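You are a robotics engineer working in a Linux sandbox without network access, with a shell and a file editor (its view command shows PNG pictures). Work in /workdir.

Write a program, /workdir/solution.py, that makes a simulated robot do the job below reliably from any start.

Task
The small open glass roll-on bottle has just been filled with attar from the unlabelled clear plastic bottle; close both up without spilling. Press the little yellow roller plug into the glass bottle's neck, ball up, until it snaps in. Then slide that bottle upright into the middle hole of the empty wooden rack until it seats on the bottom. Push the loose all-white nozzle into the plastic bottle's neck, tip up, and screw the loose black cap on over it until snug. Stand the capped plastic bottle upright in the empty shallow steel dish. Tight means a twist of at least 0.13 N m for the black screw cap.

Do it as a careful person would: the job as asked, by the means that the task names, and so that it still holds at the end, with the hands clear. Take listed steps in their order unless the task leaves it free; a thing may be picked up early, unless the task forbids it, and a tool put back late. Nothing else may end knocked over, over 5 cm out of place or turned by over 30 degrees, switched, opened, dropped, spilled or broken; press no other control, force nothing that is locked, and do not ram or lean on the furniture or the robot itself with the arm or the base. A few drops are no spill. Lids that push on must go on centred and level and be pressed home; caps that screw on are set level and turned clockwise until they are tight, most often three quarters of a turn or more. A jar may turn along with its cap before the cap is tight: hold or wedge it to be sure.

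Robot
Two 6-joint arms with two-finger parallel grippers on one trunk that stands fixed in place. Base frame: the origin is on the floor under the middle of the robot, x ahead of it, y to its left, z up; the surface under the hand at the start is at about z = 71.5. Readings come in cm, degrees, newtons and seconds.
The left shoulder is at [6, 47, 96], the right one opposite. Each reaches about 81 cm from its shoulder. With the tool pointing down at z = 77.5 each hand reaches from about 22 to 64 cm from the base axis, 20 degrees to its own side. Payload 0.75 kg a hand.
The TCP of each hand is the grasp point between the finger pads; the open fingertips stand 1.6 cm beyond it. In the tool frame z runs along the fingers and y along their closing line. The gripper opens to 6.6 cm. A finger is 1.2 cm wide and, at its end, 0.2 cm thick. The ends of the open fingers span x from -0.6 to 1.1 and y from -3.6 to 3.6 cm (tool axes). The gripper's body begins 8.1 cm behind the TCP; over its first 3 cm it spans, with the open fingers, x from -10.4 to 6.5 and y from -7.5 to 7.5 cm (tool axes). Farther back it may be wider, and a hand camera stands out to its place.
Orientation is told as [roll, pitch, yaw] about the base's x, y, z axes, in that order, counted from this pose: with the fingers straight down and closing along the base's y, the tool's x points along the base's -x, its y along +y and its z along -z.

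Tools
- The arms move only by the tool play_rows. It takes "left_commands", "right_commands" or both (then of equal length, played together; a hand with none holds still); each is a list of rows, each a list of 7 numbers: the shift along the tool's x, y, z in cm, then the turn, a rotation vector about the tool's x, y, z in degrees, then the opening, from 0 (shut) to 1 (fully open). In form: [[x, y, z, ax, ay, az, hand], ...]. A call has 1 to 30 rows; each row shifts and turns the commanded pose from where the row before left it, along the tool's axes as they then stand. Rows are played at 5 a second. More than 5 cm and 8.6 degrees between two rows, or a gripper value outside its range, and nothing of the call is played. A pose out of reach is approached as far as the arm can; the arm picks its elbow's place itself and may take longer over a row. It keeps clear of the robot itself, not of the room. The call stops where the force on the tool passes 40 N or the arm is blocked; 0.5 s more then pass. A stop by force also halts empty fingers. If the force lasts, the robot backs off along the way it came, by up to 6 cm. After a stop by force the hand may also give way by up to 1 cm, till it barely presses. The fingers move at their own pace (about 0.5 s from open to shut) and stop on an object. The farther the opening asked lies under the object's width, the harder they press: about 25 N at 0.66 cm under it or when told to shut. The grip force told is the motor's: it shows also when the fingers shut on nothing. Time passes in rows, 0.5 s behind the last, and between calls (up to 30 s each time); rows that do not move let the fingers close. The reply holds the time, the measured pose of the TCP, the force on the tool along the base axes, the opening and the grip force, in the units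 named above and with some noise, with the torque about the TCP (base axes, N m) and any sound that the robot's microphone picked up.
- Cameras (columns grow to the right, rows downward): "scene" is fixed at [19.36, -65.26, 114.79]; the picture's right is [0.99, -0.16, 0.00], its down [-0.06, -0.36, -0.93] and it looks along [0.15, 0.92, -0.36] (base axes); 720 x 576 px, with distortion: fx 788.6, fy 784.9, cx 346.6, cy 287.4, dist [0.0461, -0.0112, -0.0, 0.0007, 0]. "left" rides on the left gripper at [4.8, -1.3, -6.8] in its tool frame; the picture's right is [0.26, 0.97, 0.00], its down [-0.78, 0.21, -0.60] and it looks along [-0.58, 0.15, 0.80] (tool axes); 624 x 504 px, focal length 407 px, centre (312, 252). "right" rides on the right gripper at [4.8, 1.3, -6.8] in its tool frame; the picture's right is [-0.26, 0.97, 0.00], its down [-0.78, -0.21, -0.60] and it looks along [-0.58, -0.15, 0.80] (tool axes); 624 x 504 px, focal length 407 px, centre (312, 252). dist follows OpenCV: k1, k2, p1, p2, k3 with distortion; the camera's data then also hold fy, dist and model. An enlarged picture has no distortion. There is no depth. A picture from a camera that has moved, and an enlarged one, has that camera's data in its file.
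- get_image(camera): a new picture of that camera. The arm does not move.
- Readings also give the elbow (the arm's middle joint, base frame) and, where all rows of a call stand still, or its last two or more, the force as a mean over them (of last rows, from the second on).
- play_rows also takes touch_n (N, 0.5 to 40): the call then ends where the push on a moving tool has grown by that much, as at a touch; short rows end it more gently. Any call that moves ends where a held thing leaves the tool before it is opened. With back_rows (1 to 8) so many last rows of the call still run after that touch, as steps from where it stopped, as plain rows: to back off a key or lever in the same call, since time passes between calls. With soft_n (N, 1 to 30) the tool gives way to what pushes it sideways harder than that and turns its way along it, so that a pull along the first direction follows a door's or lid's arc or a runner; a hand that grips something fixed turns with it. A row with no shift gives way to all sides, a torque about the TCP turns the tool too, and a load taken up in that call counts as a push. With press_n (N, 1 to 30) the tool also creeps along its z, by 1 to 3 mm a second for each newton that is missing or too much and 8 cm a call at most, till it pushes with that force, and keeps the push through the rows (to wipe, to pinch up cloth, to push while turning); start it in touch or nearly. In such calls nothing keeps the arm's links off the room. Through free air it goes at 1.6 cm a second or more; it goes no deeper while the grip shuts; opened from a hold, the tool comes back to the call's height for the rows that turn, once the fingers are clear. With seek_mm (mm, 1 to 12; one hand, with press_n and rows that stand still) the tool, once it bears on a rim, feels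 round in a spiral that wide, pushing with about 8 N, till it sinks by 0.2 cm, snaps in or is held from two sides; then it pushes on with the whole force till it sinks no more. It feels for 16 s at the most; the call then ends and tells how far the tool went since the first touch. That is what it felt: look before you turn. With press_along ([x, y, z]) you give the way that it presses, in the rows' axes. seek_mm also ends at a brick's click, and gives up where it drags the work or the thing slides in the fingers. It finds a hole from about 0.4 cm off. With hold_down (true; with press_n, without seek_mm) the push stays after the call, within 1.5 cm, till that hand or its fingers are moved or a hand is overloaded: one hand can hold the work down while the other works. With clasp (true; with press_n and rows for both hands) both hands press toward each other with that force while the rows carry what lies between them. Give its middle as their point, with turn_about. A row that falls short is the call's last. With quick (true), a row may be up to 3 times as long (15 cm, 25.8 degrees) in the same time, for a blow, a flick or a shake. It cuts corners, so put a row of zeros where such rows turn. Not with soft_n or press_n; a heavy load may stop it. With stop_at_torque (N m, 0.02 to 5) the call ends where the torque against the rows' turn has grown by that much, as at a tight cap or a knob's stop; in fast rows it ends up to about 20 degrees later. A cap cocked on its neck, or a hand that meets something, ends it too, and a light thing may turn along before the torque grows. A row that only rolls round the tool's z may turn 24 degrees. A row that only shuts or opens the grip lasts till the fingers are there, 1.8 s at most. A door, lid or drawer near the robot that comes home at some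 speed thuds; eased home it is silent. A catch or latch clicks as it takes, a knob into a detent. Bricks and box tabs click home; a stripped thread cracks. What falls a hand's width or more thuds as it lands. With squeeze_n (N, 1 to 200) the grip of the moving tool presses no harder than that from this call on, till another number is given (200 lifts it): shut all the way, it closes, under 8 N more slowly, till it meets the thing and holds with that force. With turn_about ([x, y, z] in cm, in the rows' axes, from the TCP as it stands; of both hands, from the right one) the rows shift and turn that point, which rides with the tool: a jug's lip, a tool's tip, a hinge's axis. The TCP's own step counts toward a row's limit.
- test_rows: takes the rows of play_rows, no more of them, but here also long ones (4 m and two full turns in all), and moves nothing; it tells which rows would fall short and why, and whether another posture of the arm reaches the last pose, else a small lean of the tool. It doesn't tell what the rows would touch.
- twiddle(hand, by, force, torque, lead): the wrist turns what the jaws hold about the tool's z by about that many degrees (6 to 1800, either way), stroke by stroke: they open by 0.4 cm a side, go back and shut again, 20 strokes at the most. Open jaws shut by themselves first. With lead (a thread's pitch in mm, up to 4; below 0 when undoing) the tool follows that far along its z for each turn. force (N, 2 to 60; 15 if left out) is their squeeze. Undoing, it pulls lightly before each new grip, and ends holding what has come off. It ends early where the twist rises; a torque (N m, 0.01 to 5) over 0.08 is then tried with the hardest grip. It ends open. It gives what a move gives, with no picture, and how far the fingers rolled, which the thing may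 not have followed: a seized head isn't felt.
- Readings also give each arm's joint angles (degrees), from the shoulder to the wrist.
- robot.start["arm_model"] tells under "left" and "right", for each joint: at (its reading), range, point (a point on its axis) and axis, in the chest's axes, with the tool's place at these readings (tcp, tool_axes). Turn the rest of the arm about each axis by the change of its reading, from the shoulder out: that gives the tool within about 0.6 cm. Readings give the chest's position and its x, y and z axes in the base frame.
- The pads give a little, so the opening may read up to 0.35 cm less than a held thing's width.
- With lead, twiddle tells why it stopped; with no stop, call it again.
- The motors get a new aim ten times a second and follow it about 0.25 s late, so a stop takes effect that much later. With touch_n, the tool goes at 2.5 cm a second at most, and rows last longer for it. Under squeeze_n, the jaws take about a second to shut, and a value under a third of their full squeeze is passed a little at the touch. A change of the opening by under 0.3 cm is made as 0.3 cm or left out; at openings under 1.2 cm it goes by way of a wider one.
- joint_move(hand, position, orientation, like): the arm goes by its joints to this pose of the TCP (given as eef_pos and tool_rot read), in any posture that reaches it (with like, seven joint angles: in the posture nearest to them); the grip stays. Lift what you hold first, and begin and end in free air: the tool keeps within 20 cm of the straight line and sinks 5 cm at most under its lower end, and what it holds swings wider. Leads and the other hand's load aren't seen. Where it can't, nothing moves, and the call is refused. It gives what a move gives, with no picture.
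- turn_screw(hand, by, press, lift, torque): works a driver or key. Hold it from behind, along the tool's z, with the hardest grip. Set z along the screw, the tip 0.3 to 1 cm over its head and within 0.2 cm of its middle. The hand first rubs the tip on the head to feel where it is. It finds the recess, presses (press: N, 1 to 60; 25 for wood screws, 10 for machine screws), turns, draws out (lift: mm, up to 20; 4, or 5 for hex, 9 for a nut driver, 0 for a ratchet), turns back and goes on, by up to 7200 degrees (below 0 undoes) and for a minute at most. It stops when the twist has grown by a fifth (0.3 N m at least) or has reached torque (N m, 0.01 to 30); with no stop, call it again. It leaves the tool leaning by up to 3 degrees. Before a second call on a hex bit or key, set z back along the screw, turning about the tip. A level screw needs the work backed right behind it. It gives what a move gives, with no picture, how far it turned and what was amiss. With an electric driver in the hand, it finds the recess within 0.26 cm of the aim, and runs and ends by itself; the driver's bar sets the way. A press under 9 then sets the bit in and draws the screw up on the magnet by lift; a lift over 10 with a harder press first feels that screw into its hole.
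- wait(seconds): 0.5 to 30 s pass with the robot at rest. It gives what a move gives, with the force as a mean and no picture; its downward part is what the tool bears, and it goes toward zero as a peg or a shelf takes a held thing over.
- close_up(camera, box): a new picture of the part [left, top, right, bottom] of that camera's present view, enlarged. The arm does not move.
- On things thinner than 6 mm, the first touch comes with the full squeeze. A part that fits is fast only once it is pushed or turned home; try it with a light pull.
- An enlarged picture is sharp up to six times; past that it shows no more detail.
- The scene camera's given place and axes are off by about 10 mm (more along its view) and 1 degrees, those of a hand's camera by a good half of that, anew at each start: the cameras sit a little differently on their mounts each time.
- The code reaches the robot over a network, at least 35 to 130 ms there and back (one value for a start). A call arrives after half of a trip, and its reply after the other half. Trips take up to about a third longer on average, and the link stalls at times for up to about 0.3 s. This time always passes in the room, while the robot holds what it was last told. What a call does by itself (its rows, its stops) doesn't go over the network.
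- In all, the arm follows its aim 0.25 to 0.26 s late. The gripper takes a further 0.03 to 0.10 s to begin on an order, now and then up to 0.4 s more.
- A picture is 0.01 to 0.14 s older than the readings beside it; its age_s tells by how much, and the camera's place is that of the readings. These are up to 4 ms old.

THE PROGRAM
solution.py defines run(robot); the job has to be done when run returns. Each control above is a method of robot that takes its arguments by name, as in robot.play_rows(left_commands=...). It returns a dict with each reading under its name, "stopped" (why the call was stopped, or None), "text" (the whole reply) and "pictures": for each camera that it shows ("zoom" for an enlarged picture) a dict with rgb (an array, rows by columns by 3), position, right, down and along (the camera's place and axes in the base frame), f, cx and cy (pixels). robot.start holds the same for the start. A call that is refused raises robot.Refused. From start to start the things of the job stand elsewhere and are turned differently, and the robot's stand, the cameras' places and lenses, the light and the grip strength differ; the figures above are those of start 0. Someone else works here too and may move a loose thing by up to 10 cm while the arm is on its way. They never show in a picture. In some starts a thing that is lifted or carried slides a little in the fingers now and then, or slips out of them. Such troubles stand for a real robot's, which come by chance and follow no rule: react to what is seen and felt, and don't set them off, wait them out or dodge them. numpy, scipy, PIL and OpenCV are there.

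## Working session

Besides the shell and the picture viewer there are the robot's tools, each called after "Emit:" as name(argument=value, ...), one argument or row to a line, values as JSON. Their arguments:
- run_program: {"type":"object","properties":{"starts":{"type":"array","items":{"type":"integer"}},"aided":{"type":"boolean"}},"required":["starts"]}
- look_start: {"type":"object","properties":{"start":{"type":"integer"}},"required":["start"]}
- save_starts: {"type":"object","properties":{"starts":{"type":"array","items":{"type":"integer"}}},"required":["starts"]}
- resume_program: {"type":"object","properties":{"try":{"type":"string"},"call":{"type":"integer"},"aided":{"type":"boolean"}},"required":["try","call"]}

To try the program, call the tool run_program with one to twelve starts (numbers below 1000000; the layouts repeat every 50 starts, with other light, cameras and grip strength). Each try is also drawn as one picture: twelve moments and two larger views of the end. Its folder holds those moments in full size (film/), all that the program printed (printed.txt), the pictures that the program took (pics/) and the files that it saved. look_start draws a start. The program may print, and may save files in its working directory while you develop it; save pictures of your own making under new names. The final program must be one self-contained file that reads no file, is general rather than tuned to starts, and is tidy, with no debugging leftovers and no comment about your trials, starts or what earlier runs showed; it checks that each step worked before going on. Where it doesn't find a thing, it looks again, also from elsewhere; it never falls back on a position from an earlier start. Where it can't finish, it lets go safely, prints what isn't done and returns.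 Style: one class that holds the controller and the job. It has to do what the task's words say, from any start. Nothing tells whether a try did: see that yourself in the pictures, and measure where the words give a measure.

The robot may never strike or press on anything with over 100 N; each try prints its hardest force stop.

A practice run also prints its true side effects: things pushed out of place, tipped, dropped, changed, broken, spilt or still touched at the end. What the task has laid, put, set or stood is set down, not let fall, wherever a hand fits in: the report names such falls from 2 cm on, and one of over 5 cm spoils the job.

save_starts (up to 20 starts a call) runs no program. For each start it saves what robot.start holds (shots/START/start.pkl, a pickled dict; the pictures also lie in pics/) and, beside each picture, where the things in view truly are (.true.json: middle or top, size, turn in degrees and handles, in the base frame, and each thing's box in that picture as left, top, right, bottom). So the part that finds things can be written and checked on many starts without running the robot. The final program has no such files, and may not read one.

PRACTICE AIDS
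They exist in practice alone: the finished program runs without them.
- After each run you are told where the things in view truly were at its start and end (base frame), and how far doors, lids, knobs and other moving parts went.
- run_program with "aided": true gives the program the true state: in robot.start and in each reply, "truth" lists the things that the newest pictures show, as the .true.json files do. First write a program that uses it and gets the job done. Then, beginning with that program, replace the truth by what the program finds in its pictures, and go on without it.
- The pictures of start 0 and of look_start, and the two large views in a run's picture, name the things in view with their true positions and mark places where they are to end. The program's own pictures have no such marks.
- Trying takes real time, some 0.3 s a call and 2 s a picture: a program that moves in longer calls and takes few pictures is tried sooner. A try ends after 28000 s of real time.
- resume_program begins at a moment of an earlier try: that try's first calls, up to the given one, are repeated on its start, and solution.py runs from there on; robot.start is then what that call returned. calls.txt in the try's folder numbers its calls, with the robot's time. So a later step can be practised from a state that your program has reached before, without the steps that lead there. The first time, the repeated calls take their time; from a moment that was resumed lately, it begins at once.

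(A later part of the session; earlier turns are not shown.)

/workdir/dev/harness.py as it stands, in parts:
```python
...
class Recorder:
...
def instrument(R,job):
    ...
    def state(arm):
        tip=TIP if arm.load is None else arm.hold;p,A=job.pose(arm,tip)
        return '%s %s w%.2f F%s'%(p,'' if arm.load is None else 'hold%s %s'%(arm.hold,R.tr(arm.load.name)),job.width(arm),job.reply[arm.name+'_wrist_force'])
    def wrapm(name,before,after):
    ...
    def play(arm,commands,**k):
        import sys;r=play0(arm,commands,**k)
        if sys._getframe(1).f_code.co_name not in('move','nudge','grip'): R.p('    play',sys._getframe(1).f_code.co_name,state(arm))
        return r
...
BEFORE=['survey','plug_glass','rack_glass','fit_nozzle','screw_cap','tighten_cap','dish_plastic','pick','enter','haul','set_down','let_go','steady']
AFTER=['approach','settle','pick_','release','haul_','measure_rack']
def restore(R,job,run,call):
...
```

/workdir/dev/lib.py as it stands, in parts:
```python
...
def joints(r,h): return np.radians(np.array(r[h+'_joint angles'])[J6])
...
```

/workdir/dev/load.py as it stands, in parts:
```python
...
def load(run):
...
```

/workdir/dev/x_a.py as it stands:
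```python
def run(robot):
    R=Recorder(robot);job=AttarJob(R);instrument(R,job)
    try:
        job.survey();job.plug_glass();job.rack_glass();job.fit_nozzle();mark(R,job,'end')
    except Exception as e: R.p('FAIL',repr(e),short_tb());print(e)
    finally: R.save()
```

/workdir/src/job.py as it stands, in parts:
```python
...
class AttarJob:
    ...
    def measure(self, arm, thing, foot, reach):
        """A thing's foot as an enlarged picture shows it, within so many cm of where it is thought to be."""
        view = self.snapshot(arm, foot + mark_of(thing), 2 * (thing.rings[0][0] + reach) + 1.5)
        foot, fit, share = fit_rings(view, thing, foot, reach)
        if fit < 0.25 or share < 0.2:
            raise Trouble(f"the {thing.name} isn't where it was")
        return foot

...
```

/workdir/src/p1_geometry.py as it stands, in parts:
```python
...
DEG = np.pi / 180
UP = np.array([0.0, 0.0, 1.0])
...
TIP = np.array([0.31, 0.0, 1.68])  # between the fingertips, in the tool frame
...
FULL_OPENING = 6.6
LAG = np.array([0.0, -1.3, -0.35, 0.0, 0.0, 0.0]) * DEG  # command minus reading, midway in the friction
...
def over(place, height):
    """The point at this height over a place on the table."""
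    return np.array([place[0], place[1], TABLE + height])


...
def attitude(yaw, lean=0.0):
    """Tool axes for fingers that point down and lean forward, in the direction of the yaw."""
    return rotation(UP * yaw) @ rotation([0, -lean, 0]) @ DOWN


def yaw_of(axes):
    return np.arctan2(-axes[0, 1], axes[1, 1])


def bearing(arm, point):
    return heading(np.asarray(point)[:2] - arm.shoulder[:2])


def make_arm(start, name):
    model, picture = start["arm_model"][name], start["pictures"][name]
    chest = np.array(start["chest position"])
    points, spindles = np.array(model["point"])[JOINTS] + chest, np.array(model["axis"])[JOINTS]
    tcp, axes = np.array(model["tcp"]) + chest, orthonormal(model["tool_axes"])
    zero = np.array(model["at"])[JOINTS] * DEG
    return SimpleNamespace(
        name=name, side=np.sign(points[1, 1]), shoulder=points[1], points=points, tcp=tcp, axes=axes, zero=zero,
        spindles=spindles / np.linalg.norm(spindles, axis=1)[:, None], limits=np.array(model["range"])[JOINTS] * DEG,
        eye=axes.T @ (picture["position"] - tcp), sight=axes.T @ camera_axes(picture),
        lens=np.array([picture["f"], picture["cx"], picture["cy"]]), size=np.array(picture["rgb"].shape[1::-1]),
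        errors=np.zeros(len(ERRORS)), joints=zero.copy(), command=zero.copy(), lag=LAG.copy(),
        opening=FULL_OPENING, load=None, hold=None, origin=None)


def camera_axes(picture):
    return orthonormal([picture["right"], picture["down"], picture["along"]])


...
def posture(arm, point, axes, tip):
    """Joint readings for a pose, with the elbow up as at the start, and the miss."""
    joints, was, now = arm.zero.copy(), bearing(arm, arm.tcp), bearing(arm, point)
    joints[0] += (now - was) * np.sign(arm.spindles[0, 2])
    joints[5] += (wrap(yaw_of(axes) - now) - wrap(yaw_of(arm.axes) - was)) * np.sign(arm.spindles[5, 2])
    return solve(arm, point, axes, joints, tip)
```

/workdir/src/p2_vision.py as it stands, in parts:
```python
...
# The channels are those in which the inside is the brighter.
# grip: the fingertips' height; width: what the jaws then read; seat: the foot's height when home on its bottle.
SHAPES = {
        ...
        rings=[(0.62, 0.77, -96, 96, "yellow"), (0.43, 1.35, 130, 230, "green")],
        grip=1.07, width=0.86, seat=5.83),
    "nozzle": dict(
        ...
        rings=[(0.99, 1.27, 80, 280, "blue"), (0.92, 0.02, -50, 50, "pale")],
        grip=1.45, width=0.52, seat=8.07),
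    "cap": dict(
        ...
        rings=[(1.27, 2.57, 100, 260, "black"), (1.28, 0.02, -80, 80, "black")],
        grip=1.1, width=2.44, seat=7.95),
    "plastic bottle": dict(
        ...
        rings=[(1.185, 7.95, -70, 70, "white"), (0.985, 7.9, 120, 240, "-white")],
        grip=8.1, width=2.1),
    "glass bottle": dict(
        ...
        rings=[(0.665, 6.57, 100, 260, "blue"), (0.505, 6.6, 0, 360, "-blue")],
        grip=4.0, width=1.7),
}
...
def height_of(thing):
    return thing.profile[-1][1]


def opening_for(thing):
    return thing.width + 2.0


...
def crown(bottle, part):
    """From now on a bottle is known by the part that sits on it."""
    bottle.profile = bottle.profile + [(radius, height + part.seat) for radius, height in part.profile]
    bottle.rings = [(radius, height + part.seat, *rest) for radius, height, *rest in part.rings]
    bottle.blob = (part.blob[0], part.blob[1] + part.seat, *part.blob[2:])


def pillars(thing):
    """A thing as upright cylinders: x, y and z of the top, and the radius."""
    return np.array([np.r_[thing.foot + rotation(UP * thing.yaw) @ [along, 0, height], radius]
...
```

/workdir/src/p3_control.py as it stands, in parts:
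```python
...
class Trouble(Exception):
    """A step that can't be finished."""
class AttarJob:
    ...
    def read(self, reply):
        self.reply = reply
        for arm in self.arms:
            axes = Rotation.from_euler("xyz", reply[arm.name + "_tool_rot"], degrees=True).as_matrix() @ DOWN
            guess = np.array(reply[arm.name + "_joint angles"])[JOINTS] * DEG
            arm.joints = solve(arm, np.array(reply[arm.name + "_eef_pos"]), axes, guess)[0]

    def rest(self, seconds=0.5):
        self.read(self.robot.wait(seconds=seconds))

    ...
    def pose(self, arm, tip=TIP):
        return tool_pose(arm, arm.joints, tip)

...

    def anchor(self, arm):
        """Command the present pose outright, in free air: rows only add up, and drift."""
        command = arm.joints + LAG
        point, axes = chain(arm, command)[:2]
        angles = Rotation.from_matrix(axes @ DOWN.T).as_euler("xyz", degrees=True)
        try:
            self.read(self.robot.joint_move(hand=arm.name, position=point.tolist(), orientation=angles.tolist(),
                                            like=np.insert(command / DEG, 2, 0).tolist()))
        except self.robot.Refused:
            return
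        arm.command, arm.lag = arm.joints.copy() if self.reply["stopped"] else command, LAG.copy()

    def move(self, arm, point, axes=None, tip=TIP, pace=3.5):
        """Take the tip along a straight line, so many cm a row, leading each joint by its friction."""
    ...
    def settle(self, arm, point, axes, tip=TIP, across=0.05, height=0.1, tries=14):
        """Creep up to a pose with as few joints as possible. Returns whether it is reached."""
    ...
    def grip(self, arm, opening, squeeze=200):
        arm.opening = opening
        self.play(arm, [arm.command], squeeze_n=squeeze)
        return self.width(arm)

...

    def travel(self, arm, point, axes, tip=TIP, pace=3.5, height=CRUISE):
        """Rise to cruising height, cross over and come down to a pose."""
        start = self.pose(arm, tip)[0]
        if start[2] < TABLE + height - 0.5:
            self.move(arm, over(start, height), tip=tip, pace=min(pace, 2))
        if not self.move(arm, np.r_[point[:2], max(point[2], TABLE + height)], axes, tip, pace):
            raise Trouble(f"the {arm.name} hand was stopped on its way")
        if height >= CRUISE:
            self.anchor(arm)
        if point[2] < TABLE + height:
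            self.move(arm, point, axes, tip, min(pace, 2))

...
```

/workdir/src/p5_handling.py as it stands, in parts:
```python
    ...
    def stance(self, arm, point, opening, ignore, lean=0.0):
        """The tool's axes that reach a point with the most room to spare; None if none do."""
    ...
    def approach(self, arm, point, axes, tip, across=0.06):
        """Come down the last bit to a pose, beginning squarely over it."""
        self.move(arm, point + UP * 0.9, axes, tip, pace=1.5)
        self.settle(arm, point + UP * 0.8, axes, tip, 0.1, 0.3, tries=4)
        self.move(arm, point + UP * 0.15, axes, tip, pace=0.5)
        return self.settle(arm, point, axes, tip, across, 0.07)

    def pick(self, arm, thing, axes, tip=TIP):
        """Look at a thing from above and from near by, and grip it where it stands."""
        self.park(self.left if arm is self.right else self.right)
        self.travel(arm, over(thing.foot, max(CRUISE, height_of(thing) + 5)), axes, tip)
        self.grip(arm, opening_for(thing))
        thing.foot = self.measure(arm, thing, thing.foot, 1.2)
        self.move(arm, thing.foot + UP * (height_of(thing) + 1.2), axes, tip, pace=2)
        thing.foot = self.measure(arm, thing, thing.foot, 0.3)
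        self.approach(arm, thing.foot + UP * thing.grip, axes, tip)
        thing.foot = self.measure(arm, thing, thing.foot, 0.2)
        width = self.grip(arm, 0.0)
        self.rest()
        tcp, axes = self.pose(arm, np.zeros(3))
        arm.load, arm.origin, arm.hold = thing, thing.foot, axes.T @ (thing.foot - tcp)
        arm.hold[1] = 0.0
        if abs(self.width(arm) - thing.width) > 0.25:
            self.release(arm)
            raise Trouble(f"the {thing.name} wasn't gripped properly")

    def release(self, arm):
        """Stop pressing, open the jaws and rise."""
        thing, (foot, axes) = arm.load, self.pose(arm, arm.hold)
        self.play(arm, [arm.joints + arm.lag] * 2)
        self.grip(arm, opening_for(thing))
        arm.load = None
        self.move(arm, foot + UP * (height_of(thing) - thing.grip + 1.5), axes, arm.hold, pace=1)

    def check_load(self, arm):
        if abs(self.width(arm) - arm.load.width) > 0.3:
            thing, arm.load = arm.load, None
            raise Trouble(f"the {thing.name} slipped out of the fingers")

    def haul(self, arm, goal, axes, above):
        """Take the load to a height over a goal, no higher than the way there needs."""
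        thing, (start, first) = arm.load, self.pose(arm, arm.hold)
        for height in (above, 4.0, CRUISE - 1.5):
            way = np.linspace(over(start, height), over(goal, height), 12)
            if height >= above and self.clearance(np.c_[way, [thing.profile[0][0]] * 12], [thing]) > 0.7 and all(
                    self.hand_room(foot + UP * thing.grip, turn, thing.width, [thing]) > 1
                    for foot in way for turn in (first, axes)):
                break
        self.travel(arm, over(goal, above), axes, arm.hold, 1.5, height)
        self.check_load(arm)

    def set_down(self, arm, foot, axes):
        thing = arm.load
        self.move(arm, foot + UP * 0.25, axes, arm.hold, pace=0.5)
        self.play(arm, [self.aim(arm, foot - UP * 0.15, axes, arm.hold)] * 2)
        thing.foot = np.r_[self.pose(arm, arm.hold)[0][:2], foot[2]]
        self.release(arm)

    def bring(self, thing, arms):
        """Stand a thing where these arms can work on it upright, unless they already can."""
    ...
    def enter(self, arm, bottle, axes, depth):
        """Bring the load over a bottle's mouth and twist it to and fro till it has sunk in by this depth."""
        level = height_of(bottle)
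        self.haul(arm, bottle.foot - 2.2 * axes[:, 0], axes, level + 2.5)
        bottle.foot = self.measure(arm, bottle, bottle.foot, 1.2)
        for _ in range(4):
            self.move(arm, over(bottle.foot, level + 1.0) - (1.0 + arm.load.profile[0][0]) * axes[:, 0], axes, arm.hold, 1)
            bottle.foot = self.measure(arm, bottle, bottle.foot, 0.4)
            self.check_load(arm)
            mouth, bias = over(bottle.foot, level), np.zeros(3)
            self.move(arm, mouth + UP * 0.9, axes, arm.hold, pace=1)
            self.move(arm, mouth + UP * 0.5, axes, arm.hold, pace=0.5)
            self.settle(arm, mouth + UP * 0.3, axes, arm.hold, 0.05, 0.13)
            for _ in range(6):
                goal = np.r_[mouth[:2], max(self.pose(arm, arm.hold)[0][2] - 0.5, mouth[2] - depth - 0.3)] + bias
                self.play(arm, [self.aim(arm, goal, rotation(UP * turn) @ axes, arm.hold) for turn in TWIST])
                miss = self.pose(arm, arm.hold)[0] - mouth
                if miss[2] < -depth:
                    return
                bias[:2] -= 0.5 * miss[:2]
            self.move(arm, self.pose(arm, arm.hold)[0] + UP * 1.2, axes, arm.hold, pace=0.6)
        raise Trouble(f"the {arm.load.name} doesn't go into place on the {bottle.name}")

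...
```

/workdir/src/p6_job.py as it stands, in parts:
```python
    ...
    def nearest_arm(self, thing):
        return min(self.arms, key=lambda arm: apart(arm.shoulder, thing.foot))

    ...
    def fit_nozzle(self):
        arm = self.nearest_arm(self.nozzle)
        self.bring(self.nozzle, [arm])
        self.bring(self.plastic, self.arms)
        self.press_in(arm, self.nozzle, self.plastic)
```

```bash
cd /workdir && python3 - <<'EOF'
import pickle,numpy as np
D=pickle.load(open('runs/029_start0/log.pkl','rb'));m=D['start']['arm_model']['left'];print(m['range'],np.round(m['axis'],2).tolist())
s=open('src/p2_vision.py').read()
s=s.replace('''# grip: the fingertips' height; width: what the jaws then read; seat: the foot's height when home on its bottle.''','''# grip: the fingertips' height; width: what the jaws then read; seat: the foot's height when home on its bottle;
# rim: the height at which the next part meets it.''')
s=s.replace('grip=1.07, width=0.86, seat=5.83)','grip=1.07, width=0.86, seat=5.83, rim=1.6)').replace('width=0.52, seat=8.07)','width=0.52, seat=8.07, rim=1.27)').replace('width=2.44, seat=7.95)','width=2.44, seat=7.95, rim=2.6)').replace('grip=8.1, width=2.1)','grip=8.1, width=2.1, rim=9.15)').replace('grip=4.0, width=1.7)','grip=4.0, width=1.7, rim=6.6)')
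s=s.replace('''    bottle.blob = (part.blob[0], part.blob[1] + part.seat, *part.blob[2:])
''','''    bottle.blob = (part.blob[0], part.blob[1] + part.seat, *part.blob[2:])
    bottle.rim = part.seat + part.rim
    if part.width > bottle.width:
        bottle.grip, bottle.width = part.seat + part.grip, part.width
''')
open('src/p2_vision.py','w').write(s)
s=open('src/p5_handling.py').read()
s=s.replace('''mouth, bias = over(bottle.foot, level), np.zeros(3)
            self.move(arm, mouth + UP * 0.9, axes, arm.hold, pace=1)''','''mouth, bias = over(bottle.foot, bottle.rim), np.zeros(3)
            self.move(arm, over(mouth, level + 0.9), axes, arm.hold, pace=1)''')
s=s.replace('self.move(arm, self.pose(arm, arm.hold)[0] + UP * 1.2, axes, arm.hold, pace=0.6)','self.move(arm, over(self.pose(arm, arm.hold)[0], level + 1.0), axes, arm.hold, pace=0.6)')
s=s.replace('''                miss = self.pose(arm, arm.hold)[0] - mouth
''','''                self.check_load(arm)
                miss = self.pose(arm, arm.hold)[0] - mouth
''')
s=s.replace('''        self.approach(arm, thing.foot + UP * thing.grip, axes, tip)
        thing.foot = self.measure(arm, thing, thing.foot, 0.2)
        width = self.grip(arm, 0.0)
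''','''        self.approach(arm, thing.foot + UP * thing.grip, axes, tip)
        thing.foot = self.measure(arm, thing, thing.foot, 0.2)
        self.take(arm, thing)

    def take(self, arm, thing):
        """Shut the jaws on a thing, and note where it lies in them."""
        self.grip(arm, 0.0)
''')
open('src/p5_handling.py','w').write(s)
s=open('src/p3_control.py').read()
s=s.replace('''    def anchor(self, arm):
        """Command the present pose outright, in free air: rows only add up, and drift."""
        command = arm.joints + LAG
''','''    def anchor(self, arm, joints=None):
        """Command joints outright, in free air; by default the present ones, as rows only add up, and drift."""
        command = (arm.joints if joints is None else joints) + LAG
''').replace('''        except self.robot.Refused:
            return
        arm.command, arm.lag = arm.joints.copy() if self.reply["stopped"] else command, LAG.copy()
''','''        except self.robot.Refused:
            return False
        arm.command, arm.lag = arm.joints.copy() if self.reply["stopped"] else command, LAG.copy()
        return not self.reply["stopped"]
''')
s=s.replace('''    def travel(''','''    def roll(self, arm, angle, command=None, step=8 * DEG, **options):
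        """Turn the wrist alone, counter-clockwise as seen from above."""
        command = arm.command if command is None else command
        turns = np.linspace(0, angle, int(abs(angle) / step) + 2) * np.sign(arm.spindles[5, 2])
        return self.play(arm, [command + np.eye(6)[5] * turn for turn in turns], **options)

    def travel(''')
open('src/p3_control.py','w').write(s)
EOF
cat >> src/p6_job.py <<'EOF'

    def screw_cap(self):
        """Set the cap on and run it down with one hand, pressing so that the table holds the bottle."""
        arm, cap, bottle = self.nearest_arm(self.cap), self.cap, self.plastic
        self.bring(cap, [arm])
        self.bring(bottle, self.arms)
        self.pick(arm, cap, self.stance(arm, cap.foot + UP * cap.grip, opening_for(cap), [cap]), spindle(arm))
        self.enter(arm, bottle, attitude(bearing(arm, bottle.foot) + 135 * DEG), 0.6)
        for stroke, force in enumerate((3, 4, 7)):
            if stroke:
                self.regrip(arm, 280 * DEG)
            middle = self.pose(arm, arm.hold)[0] if stroke else bottle.foot
            for _ in range(4):
                foot, axes = self.pose(arm, arm.hold)
                aim = self.aim(arm, np.r_[middle[:2], foot[2] - 0.25], attitude(yaw_of(axes)), arm.hold, force)
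                self.roll(arm, -70 * DEG, aim)
        bottle.foot = over(self.pose(arm, arm.hold)[0], 0)
        self.release(arm)
        self.things.remove(cap)
        crown(bottle, cap)

    def regrip(self, arm, angle):
        """Let go of the cap, turn the wrist back and take the cap again."""
        thing, foot = arm.load, self.pose(arm, arm.hold)[0]
        self.play(arm, [arm.joints + arm.lag] * 2)
        self.grip(arm, opening_for(thing))
        arm.load = None
        self.roll(arm, angle)
        thing.foot = self.measure(arm, thing, foot, 0.6)
        self.settle(arm, thing.foot + UP * thing.grip, attitude(yaw_of(self.pose(arm)[1])), spindle(arm), 0.08, 0.2)
        self.take(arm, thing)

    def tighten_cap(self):
        """Hold the bottle's body from the side with the left hand while the right one turns the cap tight."""
        arm, helper, bottle = self.right, self.left, self.plastic
        self.bring(bottle, self.arms)
        toward = bearing(helper, bottle.foot)
        self.pick(arm, bottle, attitude(toward + 70 * DEG), spindle(arm))
        axes, body, back = attitude(toward, 78 * DEG), over(bottle.foot, 5.7), -attitude(toward)[:, 0] * -1
        self.grip(helper, FULL_OPENING)
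        self.anchor(helper, posture(helper, body + 9 * back + 9 * UP, axes, PADS)[0])
        self.move(helper, body + 7 * back + UP, axes, PADS, pace=1.5)
        self.move(helper, body, axes, PADS, pace=1)
        self.settle(helper, body, axes, PADS, 0.15, 0.2)
        self.grip(helper, 0.0, squeeze=12)
        self.rest(1)
        for _ in range(6):
            foot, turn = self.pose(arm, arm.hold)
            aim = self.aim(arm, foot - UP * 0.1, turn, arm.hold, 3)
            if not self.roll(arm, -57 * DEG, aim, 2 * DEG, stop_at_torque=0.2):
                break
            self.regrip(arm, 57 * DEG)
        self.release(arm)
        self.grip(helper, FULL_OPENING)
        self.move(helper, body + 7 * back + UP, axes, PADS, pace=1)
        self.move(helper, body + 9 * back + 9 * UP, axes, PADS, pace=2)
        self.anchor(helper, posture(helper, over([28, 42], 24), attitude(0), TIP)[0])

    def dish_plastic(self):
        dish, bottle = self.dish, self.plastic
        route = self.route(bottle, dish.foot + UP * dish.floor, [dish])
        if route is None:
            raise Trouble("the dish is out of reach")
        arm, first, axes = route
        self.pick(arm, bottle, first)
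        self.haul(arm, dish.foot, axes, height_of(dish) + 2)
        dish.foot = self.measure(arm, dish, dish.foot, 1.0)
        self.move(arm, dish.foot + UP * (dish.floor + 1.5), axes, arm.hold, pace=1)
        self.set_down(arm, dish.foot + UP * dish.floor, axes)
EOF
python3 - <<'EOF'
s=open('/workdir/src/p6_job.py').read()
s=s.replace("-attitude(toward)[:, 0] * -1","attitude(toward)[:, 0]")
open('/workdir/src/p6_job.py','w').write(s)
s=open('/workdir/src/p1_geometry.py').read()
s=s.replace('''WRIST = ''','''PADS = np.array([0.31, 0.0, 0.9])  # between the pads
WRIST = ''').replace('''def camera_axes(''','''def spindle(arm):
    """The point between the fingertips that is nearest to the wrist's axis."""
    return np.array([np.clip(-arm.errors[24], -0.02, 0.3), 0.0, TIP[2]])


def camera_axes(''')
open('/workdir/src/p1_geometry.py','w').write(s)
s=open('/workdir/dev/x_a.py').read()
s=s.replace("job.fit_nozzle();","job.fit_nozzle();job.screw_cap();job.tighten_cap();job.dish_plastic();")
open('/workdir/dev/x_a.py','w').write(s)
s=open('/workdir/dev/harness.py').read()
s=s.replace("job.reply[arm.name+'_wrist_force'])","job.reply[arm.name+'_wrist_force'])+' Mz%.2f'%job.reply[arm.name+'_moment'][2]").replace("AFTER=['approach','settle',","AFTER=['settle','take',")
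open('/workdir/dev/harness.py','w').write(s)
EOF
./build.sh x_a
```

```text
[[-175.0, 175.0], [-104.0, 70.0], [0.0, 0.0], [2.0, 178.0], [-175.0, 175.0], [-105.0, 126.0], [-175.0, 175.0]] [[0.0, 0.0, -1.0], [0.47, 0.88, 0.0], [0.0, 0.0, 0.0], [0.47, 0.88, 0.0], [-0.88, 0.47, 0.09], [0.47, 0.88, 0.0], [0.01, -0.01, 1.0]]
```

Emit:
run_program(
  starts=[2,0,33],
  aided=true,
)

```text
start 2: the program ran to its end; ended at 264 s after 205 calls; force stops 0; side effects: none; picture: runs/030_start2/film.png
truly, at the start (base frame, cm): roller plug middle [38.0, 11.0, 72.3], turned -90.0 degrees; roll-on bottle middle [31.4, 4.3, 74.8], turned -174.0 degrees; third rack hole top [48.0, 11.0, 72.3], turned -90.0 degrees; plain plastic bottle middle [28.3, -2.3, 76.1], turned 171.0 degrees; steel drip dish middle [44.1, -6.0, 72.4], turned 89.0 degrees; black screw cap middle [33.0, -11.0, 72.8], turned -90.0 degrees; white nozzle middle [33.0, 15.0, 72.6], turned -90.0 degrees; tester card middle [53.0, -14.0, 71.5], turned -95.0 degrees; small glass beaker middle [54.0, -28.0, 74.4], turned -90.0 degrees; bottle rack middle [48.0, 11.0, 73.0], turned -90.0 degrees; small steel funnel middle [64.0, -23.5, 73.5], turned -90.0 degrees
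truly, at the end (base frame, cm): roller plug middle [47.9, 11.0, 78.9], turned -159.0 degrees; roll-on bottle middle [47.9, 11.0, 75.6], turned 128.0 degrees; third rack hole top [48.1, 10.9, 72.3], turned -90.0 degrees; plain plastic bottle middle [28.3, -2.8, 76.1], turned 177.0 degrees; steel drip dish middle [44.1, -6.0, 72.4], turned 89.0 degrees; white nozzle middle [28.3, -2.8, 80.7], turned -102.0 degrees; black screw cap middle [33.0, -11.0, 72.8], turned -90.0 degrees; tester card middle [53.0, -14.0, 71.5], turned -95.0 degrees; small glass beaker middle [54.0, -28.0, 74.4], turned -90.0 degrees; bottle rack middle [48.1, 10.9, 73.0], turned -90.0 degrees; small steel funnel middle [64.0, -23.5, 73.5], turned -90.0 degrees; sponge middle [56.0, -39.5, 72.8]; felt pen middle [51.4, 26.1, 71.9], turned 8.0 degrees; tester card middle [31.0, -50.0, 71.5], turned -90.0 degrees; syringe middle [58.6, 27.2, 72.4], turned -96.0 degrees; syringe plunger middle [58.4, 25.3, 72.4], slid to -0.0 (shut 0.0, open 5.8)
truly, parts that move: syringe plunger slides from 0 (shut) to 58 (open) mm: -0 at the start, -0 to -0 on the way, -0 at the end; kitchen scale tare button slides from 0 (shut) to 2 (open) mm: -0 at the start, -0 to -0 on the way, -0 at the end
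the cap isn't where it was

start 0: the program ran to its end; ended at 273 s after 242 calls; force stops 0; side effects: none; picture: runs/030_start0/film.png
truly, at the start (base frame, cm): roller plug middle [43.0, 11.0, 72.3], turned -90.0 degrees; roll-on bottle middle [44.4, 16.1, 74.8], turned 35.0 degrees; third rack hole top [53.0, 11.0, 72.3], turned -90.0 degrees; plain plastic bottle middle [30.7, 6.2, 76.1], turned 74.0 degrees; steel drip dish middle [49.5, -6.0, 72.4], turned -90.0 degrees; black screw cap middle [38.0, -11.0, 72.8], turned -90.0 degrees; white nozzle middle [38.0, 15.0, 72.6], turned -90.0 degrees; bottle rack middle [53.0, 11.0, 73.0], turned -90.0 degrees; tester card middle [58.0, -14.0, 71.5], turned -95.0 degrees; felt pen middle [56.4, 26.1, 71.9], turned 8.0 degrees; syringe middle [63.5, 27.2, 72.4], turned -96.0 degrees; syringe plunger middle [63.4, 25.4, 72.4], slid to -0.0 (shut 0.0, open 5.8); gold cap middle [55.0, 50.2, 73.0], turned -90.0 degrees; small glass beaker middle [59.0, -28.0, 74.4], turned -90.0 degrees; gold cap middle [57.5, 51.0, 73.0], turned -90.0 degrees; gold cap middle [56.0, 53.1, 73.0], turned -90.0 degrees
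truly, at the end (base frame, cm): roller plug middle [52.8, 10.9, 78.9], turned 156.0 degrees; roll-on bottle middle [52.8, 10.9, 75.6], turned 36.0 degrees; third rack hole top [52.9, 11.0, 72.3], turned -90.0 degrees; plain plastic bottle middle [28.8, 0.8, 76.1], turned 89.0 degrees; steel drip dish middle [49.5, -6.0, 72.4], turned -90.0 degrees; black screw cap middle [38.0, -11.0, 72.8], turned -90.0 degrees; white nozzle middle [28.8, 0.8, 80.7], turned -103.0 degrees; tester card middle [58.0, -14.0, 71.5], turned -95.0 degrees; bottle rack middle [52.9, 11.0, 73.0], turned -90.0 degrees; felt pen middle [56.4, 26.1, 71.9], turned 8.0 degrees
truly, parts that move: syringe plunger slides from 0 (shut) to 58 (open) mm: -0 at the start, -0 to -0 on the way, -0 at the end; kitchen scale tare button slides from 0 (shut) to 2 (open) mm: -0 at the start, -0 to -0 on the way, -0 at the end
the cap isn't where it was

start 33: the program ran to its end; ended at 293 s after 243 calls; force stops 1, the hardest at 40 N; side effects: none; picture: runs/030_start33/film.png
truly, at the start (base frame, cm): roller plug middle [38.0, 11.0, 72.3], turned -90.0 degrees; roll-on bottle middle [33.5, 6.3, 74.8], turned -122.0 degrees; third rack hole top [48.0, 11.0, 72.3], turned -90.0 degrees; plain plastic bottle middle [25.6, 3.4, 76.1], turned 54.0 degrees; steel drip dish middle [44.5, -6.0, 72.4], turned -90.0 degrees; black screw cap middle [33.0, -11.0, 72.8], turned -90.0 degrees; white nozzle middle [33.0, 15.0, 72.6], turned -90.0 degrees; felt pen middle [51.4, 26.1, 71.9], turned 8.0 degrees; bottle rack middle [48.0, 11.0, 73.0], turned -90.0 degrees; syringe plunger middle [58.4, 25.3, 72.4], slid to -0.0 (shut 0.0, open 5.8); syringe middle [58.6, 27.2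, 72.4], turned -96.0 degrees; tester card middle [53.0, -14.0, 71.5], turned -95.0 degrees; gold cap middle [50.0, 50.2, 73.0], turned -90.0 degrees; gold cap middle [52.5, 51.0, 73.0], turned -90.0 degrees; gold cap middle [55.0, 50.2, 73.0], turned -90.0 degrees; steel cap dish middle [52.5, 51.0, 72.3], turned -90.0 degrees
truly, at the end (base frame, cm): roller plug middle [48.1, 10.8, 78.9], turned -154.0 degrees; roll-on bottle middle [48.1, 10.8, 75.6], turned -91.0 degrees; third rack hole top [48.0, 10.9, 72.3], turned -90.0 degrees; plain plastic bottle middle [25.6, 3.7, 76.1], turned 54.0 degrees; steel drip dish middle [44.5, -6.0, 72.4], turned -90.0 degrees; black screw cap middle [33.0, -11.0, 72.8], turned -90.0 degrees; white nozzle middle [25.6, 3.7, 80.7], turned -105.0 degrees; tester card middle [53.0, -14.0, 71.5], turned -95.0 degrees; bottle rack middle [48.0, 10.9, 73.0], turned -90.0 degrees; gold cap middle [50.0, 50.2, 73.0], turned -90.0 degrees; gold cap middle [51.0, 53.1, 73.0], turned -90.0 degrees; gold cap middle [52.5, 51.0, 73.0], turned -90.0 degrees; steel cap dish middle [52.5, 51.0, 72.3], turned -90.0 degrees; felt pen middle [51.4, 26.1, 71.9], turned 8.0 degrees; syringe middle [58.6, 27.2, 72.4], turned -96.0 degrees; syringe plunger middle [58.4, 25.3, 72.4], slid to -0.0 (shut 0.0, open 5.8)
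truly, parts that move: syringe plunger slides from 0 (shut) to 58 (open) mm: -0 at the start, -0 to -0 on the way, -0 at the end; kitchen scale tare button slides from 0 (shut) to 2 (open) mm: -0 at the start, -0 to -0 on the way, -0 at the end
the cap isn't where it was
```

```bash
cd /workdir && ls && ls runs | tail -8 && wc -l src/*.py dev/*.py && cat build.sh && tail -40 runs/030_start2/o.txt
```

```text
__pycache__
build.sh
dev
layouts.json
m1.png
m2.png
mont.py
pics
runs
shots
solution.py
src
start0
tab.py
028_start142
028_start145
028_start147
029_start0
029_start2
030_start0
030_start2
030_start33
  1038 src/job.py
   162 src/p1_geometry.py
   331 src/p2_vision.py
   169 src/p3_control.py
   104 src/p4_looking.py
   169 src/p5_handling.py
   103 src/p6_job.py
    16 dev/a1.py
    16 dev/a10.py
    18 dev/a2.py
    33 dev/a3.py
    19 dev/a4.py
    49 dev/a5.py
    21 dev/a6.py
    11 dev/a7.py
     8 dev/a8.py
    15 dev/a9.py
     8 dev/b1.py
    41 dev/cal.py
    25 dev/ex.py
    84 dev/harness.py
    88 dev/lib.py
    32 dev/load.py
    69 dev/mot.py
     7 dev/t1.py
    18 dev/t2.py
    33 dev/t3.py
    11 dev/t4.py
    28 dev/t5.py
     8 dev/t6.py
    15 dev/t7.py
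     7 dev/t8.py
    98 dev/truepose.py
   117 dev/vis.py
     6 dev/x_a.py
    14 dev/x_survey.py
  2991 total
#!/bin/bash
# ./build.sh [experiment]  -> src/job.py (final), solution.py (final or final+harness)
cd /workdir; cat src/p[0-9]_*.py > src/job.py
if [ -n "$1" ]; then cat src/job.py dev/harness.py dev/$1.py > solution.py; else cp src/job.py solution.py; fi
python3 -m py_compile solution.py
#133 t170    measure glass bottle [31.1   3.91 71.5 ] moved [-0.01 -0.03  0.  ] fit 0.69 share 1.00 glas[31.4, 4.3, 74.8]/0
#135 t172   /take  [31.05  3.91 71.5 ] hold[0.31 0.   5.68] glas[31.4, 4.3, 74.8]/0 w1.71 F[-4.0, 6.2, 3.4] Mz-0.03
#135 t172 haul left [45.89  9.74 71.5 ] yaw-161/lean0 4.60
#140 t181   /measure_rack  [45.97  9.54 76.21] hold[0.31 0.   5.68] glas[46.2, 10.1, 79.5]/0 w1.71 F[-1.6, 0.3, 4.3] Mz-0.02
#143 t184   /settle True [47.77 10.47 75.5 ] hold[0.31 0.   5.68] glas[48.1, 10.9, 78.7]/0 w1.68 F[-10.6, 9.8, 1.1] Mz0.04
#145 t186   /settle True [47.77 10.38 74.87] hold[0.31 0.   5.68] glas[48.1, 10.9, 78.1]/0 w1.68 F[-1.3, 1.4, 4.1] Mz0.01
#147 t188   /settle True [47.78 10.3  74.02] hold[0.31 0.   5.68] glas[48.1, 10.8, 77.3]/0 w1.68 F[16.2, -13.2, -4.4] Mz0.03
#149 t190   /settle True [47.84 10.37 73.43] hold[0.31 0.   5.68] glas[48.1, 10.8, 76.7]/0 w1.68 F[7.8, -6.2, 0.5] Mz-0.08
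#152 t192   /settle True [47.7  10.44 73.02] hold[0.31 0.   5.68] glas[48.1, 10.9, 76.3]/0 w1.68 F[-6.9, 6.7, 1.1] Mz0.00
#152 t192 set_down left [47.78 10.39 72.3 ] yaw-161/lean0
#154 t194     play set_down [47.68 10.51 72.36] hold[0.31 0.   5.68] glas[48.0, 11.0, 75.6]/0 w1.68 F[-17.4, 16.1, 6.3] Mz0.02
#155 t195     play release [47.62 10.55 72.37] hold[0.31 0.   5.68] glas[47.9, 11.0, 75.6]/0 w1.68 F[-7.5, 6.1, -1.7] Mz0.00
#157 t199   /release  [47.45 10.7  81.  ]  w3.68 F[-0.4, 2.2, -8.8] Mz0.05
#157 t199 fit_nozzle
#157 t199 pick left nozzle yaw-50/lean0
#163 t207    measure nozzle [32.84 14.6  71.5 ] moved [-0.03 -0.02  0.  ] fit 0.63 share 1.00 nozz[33.0, 15.0, 72.6]/0
#166 t210    measure nozzle [32.86 14.6  71.5 ] moved [0.02 0.   0.  ] fit 0.67 share 1.00 nozz[33.0, 15.0, 72.6]/0
#167 t212   /settle True [32.81 14.66 73.93]  w2.58 F[-7.2, 9.3, 4.8] Mz0.10
#172 t216   /settle True [32.91 14.56 72.94]  w2.58 F[0.5, -1.0, 3.6] Mz0.09
#174 t217    measure nozzle [32.84 14.59 71.5 ] moved [-0.02 -0.01  0.  ] fit 0.61 share 1.00 nozz[33.0, 15.0, 72.6]/0
#176 t220   /take  [32.88 14.63 71.5 ] hold[0.4  0.   3.09] nozz[33.0, 15.0, 72.6]/1 w0.52 F[1.2, -2.3, 4.2] Mz0.02
#176 t220 enter left plastic bottle yaw-66/lean0 0.30
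#176 t220 haul left [28.74 -4.55 71.5 ] yaw-66/lean0 11.65
#180 t227    measure plastic bottle [27.9  -2.62 71.5 ] moved [ 0.05 -0.08  0.  ] fit 0.82 share 1.00 plas[28.3, -2.3, 76.1]/0
#183 t229    measure plastic bottle [27.89 -2.63 71.5 ] moved [-0.01 -0.01  0.  ] fit 0.76 share 1.00 plas[28.3, -2.3, 76.1]/0
#187 t234   /settle True [27.9  -2.67 80.89] hold[0.4  0.   3.09] nozz[28.4, -2.4, 82.0]/1 w0.52 F[1.4, -3.2, -4.8] Mz0.07
#188 t237     play enter [27.9  -2.75 80.64] hold[0.4  0.   3.09] nozz[28.4, -2.5, 81.7]/1 w0.52 F[0.4, -0.5, 7.8] Mz-0.05
#189 t240     play enter [27.9  -2.84 80.57] hold[0.4  0.   3.09] nozz[28.4, -2.6, 81.6]/9 w0.52 F[2.5, -6.5, 11.7] Mz-0.07
#190 t243     play enter [27.67 -2.45 79.89] hold[0.4  0.   3.09] nozz[28.2, -2.2, 80.9]/4 w0.52 F[-6.5, 14.7, 2.1] Mz-0.08
#191 t244     play press_in [27.76 -2.67 79.78] hold[0.4  0.   3.09] nozz[28.2, -2.4, 80.8]/3 w0.52 F[-4.1, 6.8, 10.8] Mz-0.04
#192 t245     play press_in [27.82 -2.88 79.71] hold[0.4  0.   3.09] nozz[28.3, -2.6, 80.8]/3 w0.52 F[-5.2, 10.4, 15.3] Mz0.01
#193 t247     play press_in [27.82 -2.93 79.7 ] hold[0.4  0.   3.09] nozz[28.3, -2.6, 80.7]/3 w0.52 F[-7.4, 12.5, 19.6] Mz0.01
#194 t248    TEXT None heard: snap
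#194 t248     play press_in [27.82 -2.95 79.64] hold[0.4  0.   3.09] nozz[28.3, -2.6, 80.7]/0 w0.52 F[-3.0, 7.4, 23.1] Mz0.07
#195 t249     play release [27.83 -3.03 79.86] hold[0.4  0.   3.09] nozz[28.3, -2.7, 80.9]/0 w0.52 F[-7.5, 17.1, -2.3] Mz-0.02
#197 t252   /release  [27.76 -2.9  82.93]  w2.52 F[-0.8, 1.4, -8.7] Mz-0.03
#197 t252 screw_cap
#197 t252 pick right cap yaw53/lean0 [-0.02  0.    1.68]
#205 t263    measure cap [ 32.44 -11.38  71.5 ] moved [ 0.01 -0.01  0.  ] fit 0.24 share 1.00 cap[33.0, -11.0, 72.8]/0
#205 t263 FAIL Trouble("the cap isn't where it was") measure:755 < pick:829 < screw_cap:976 < run:1126
```

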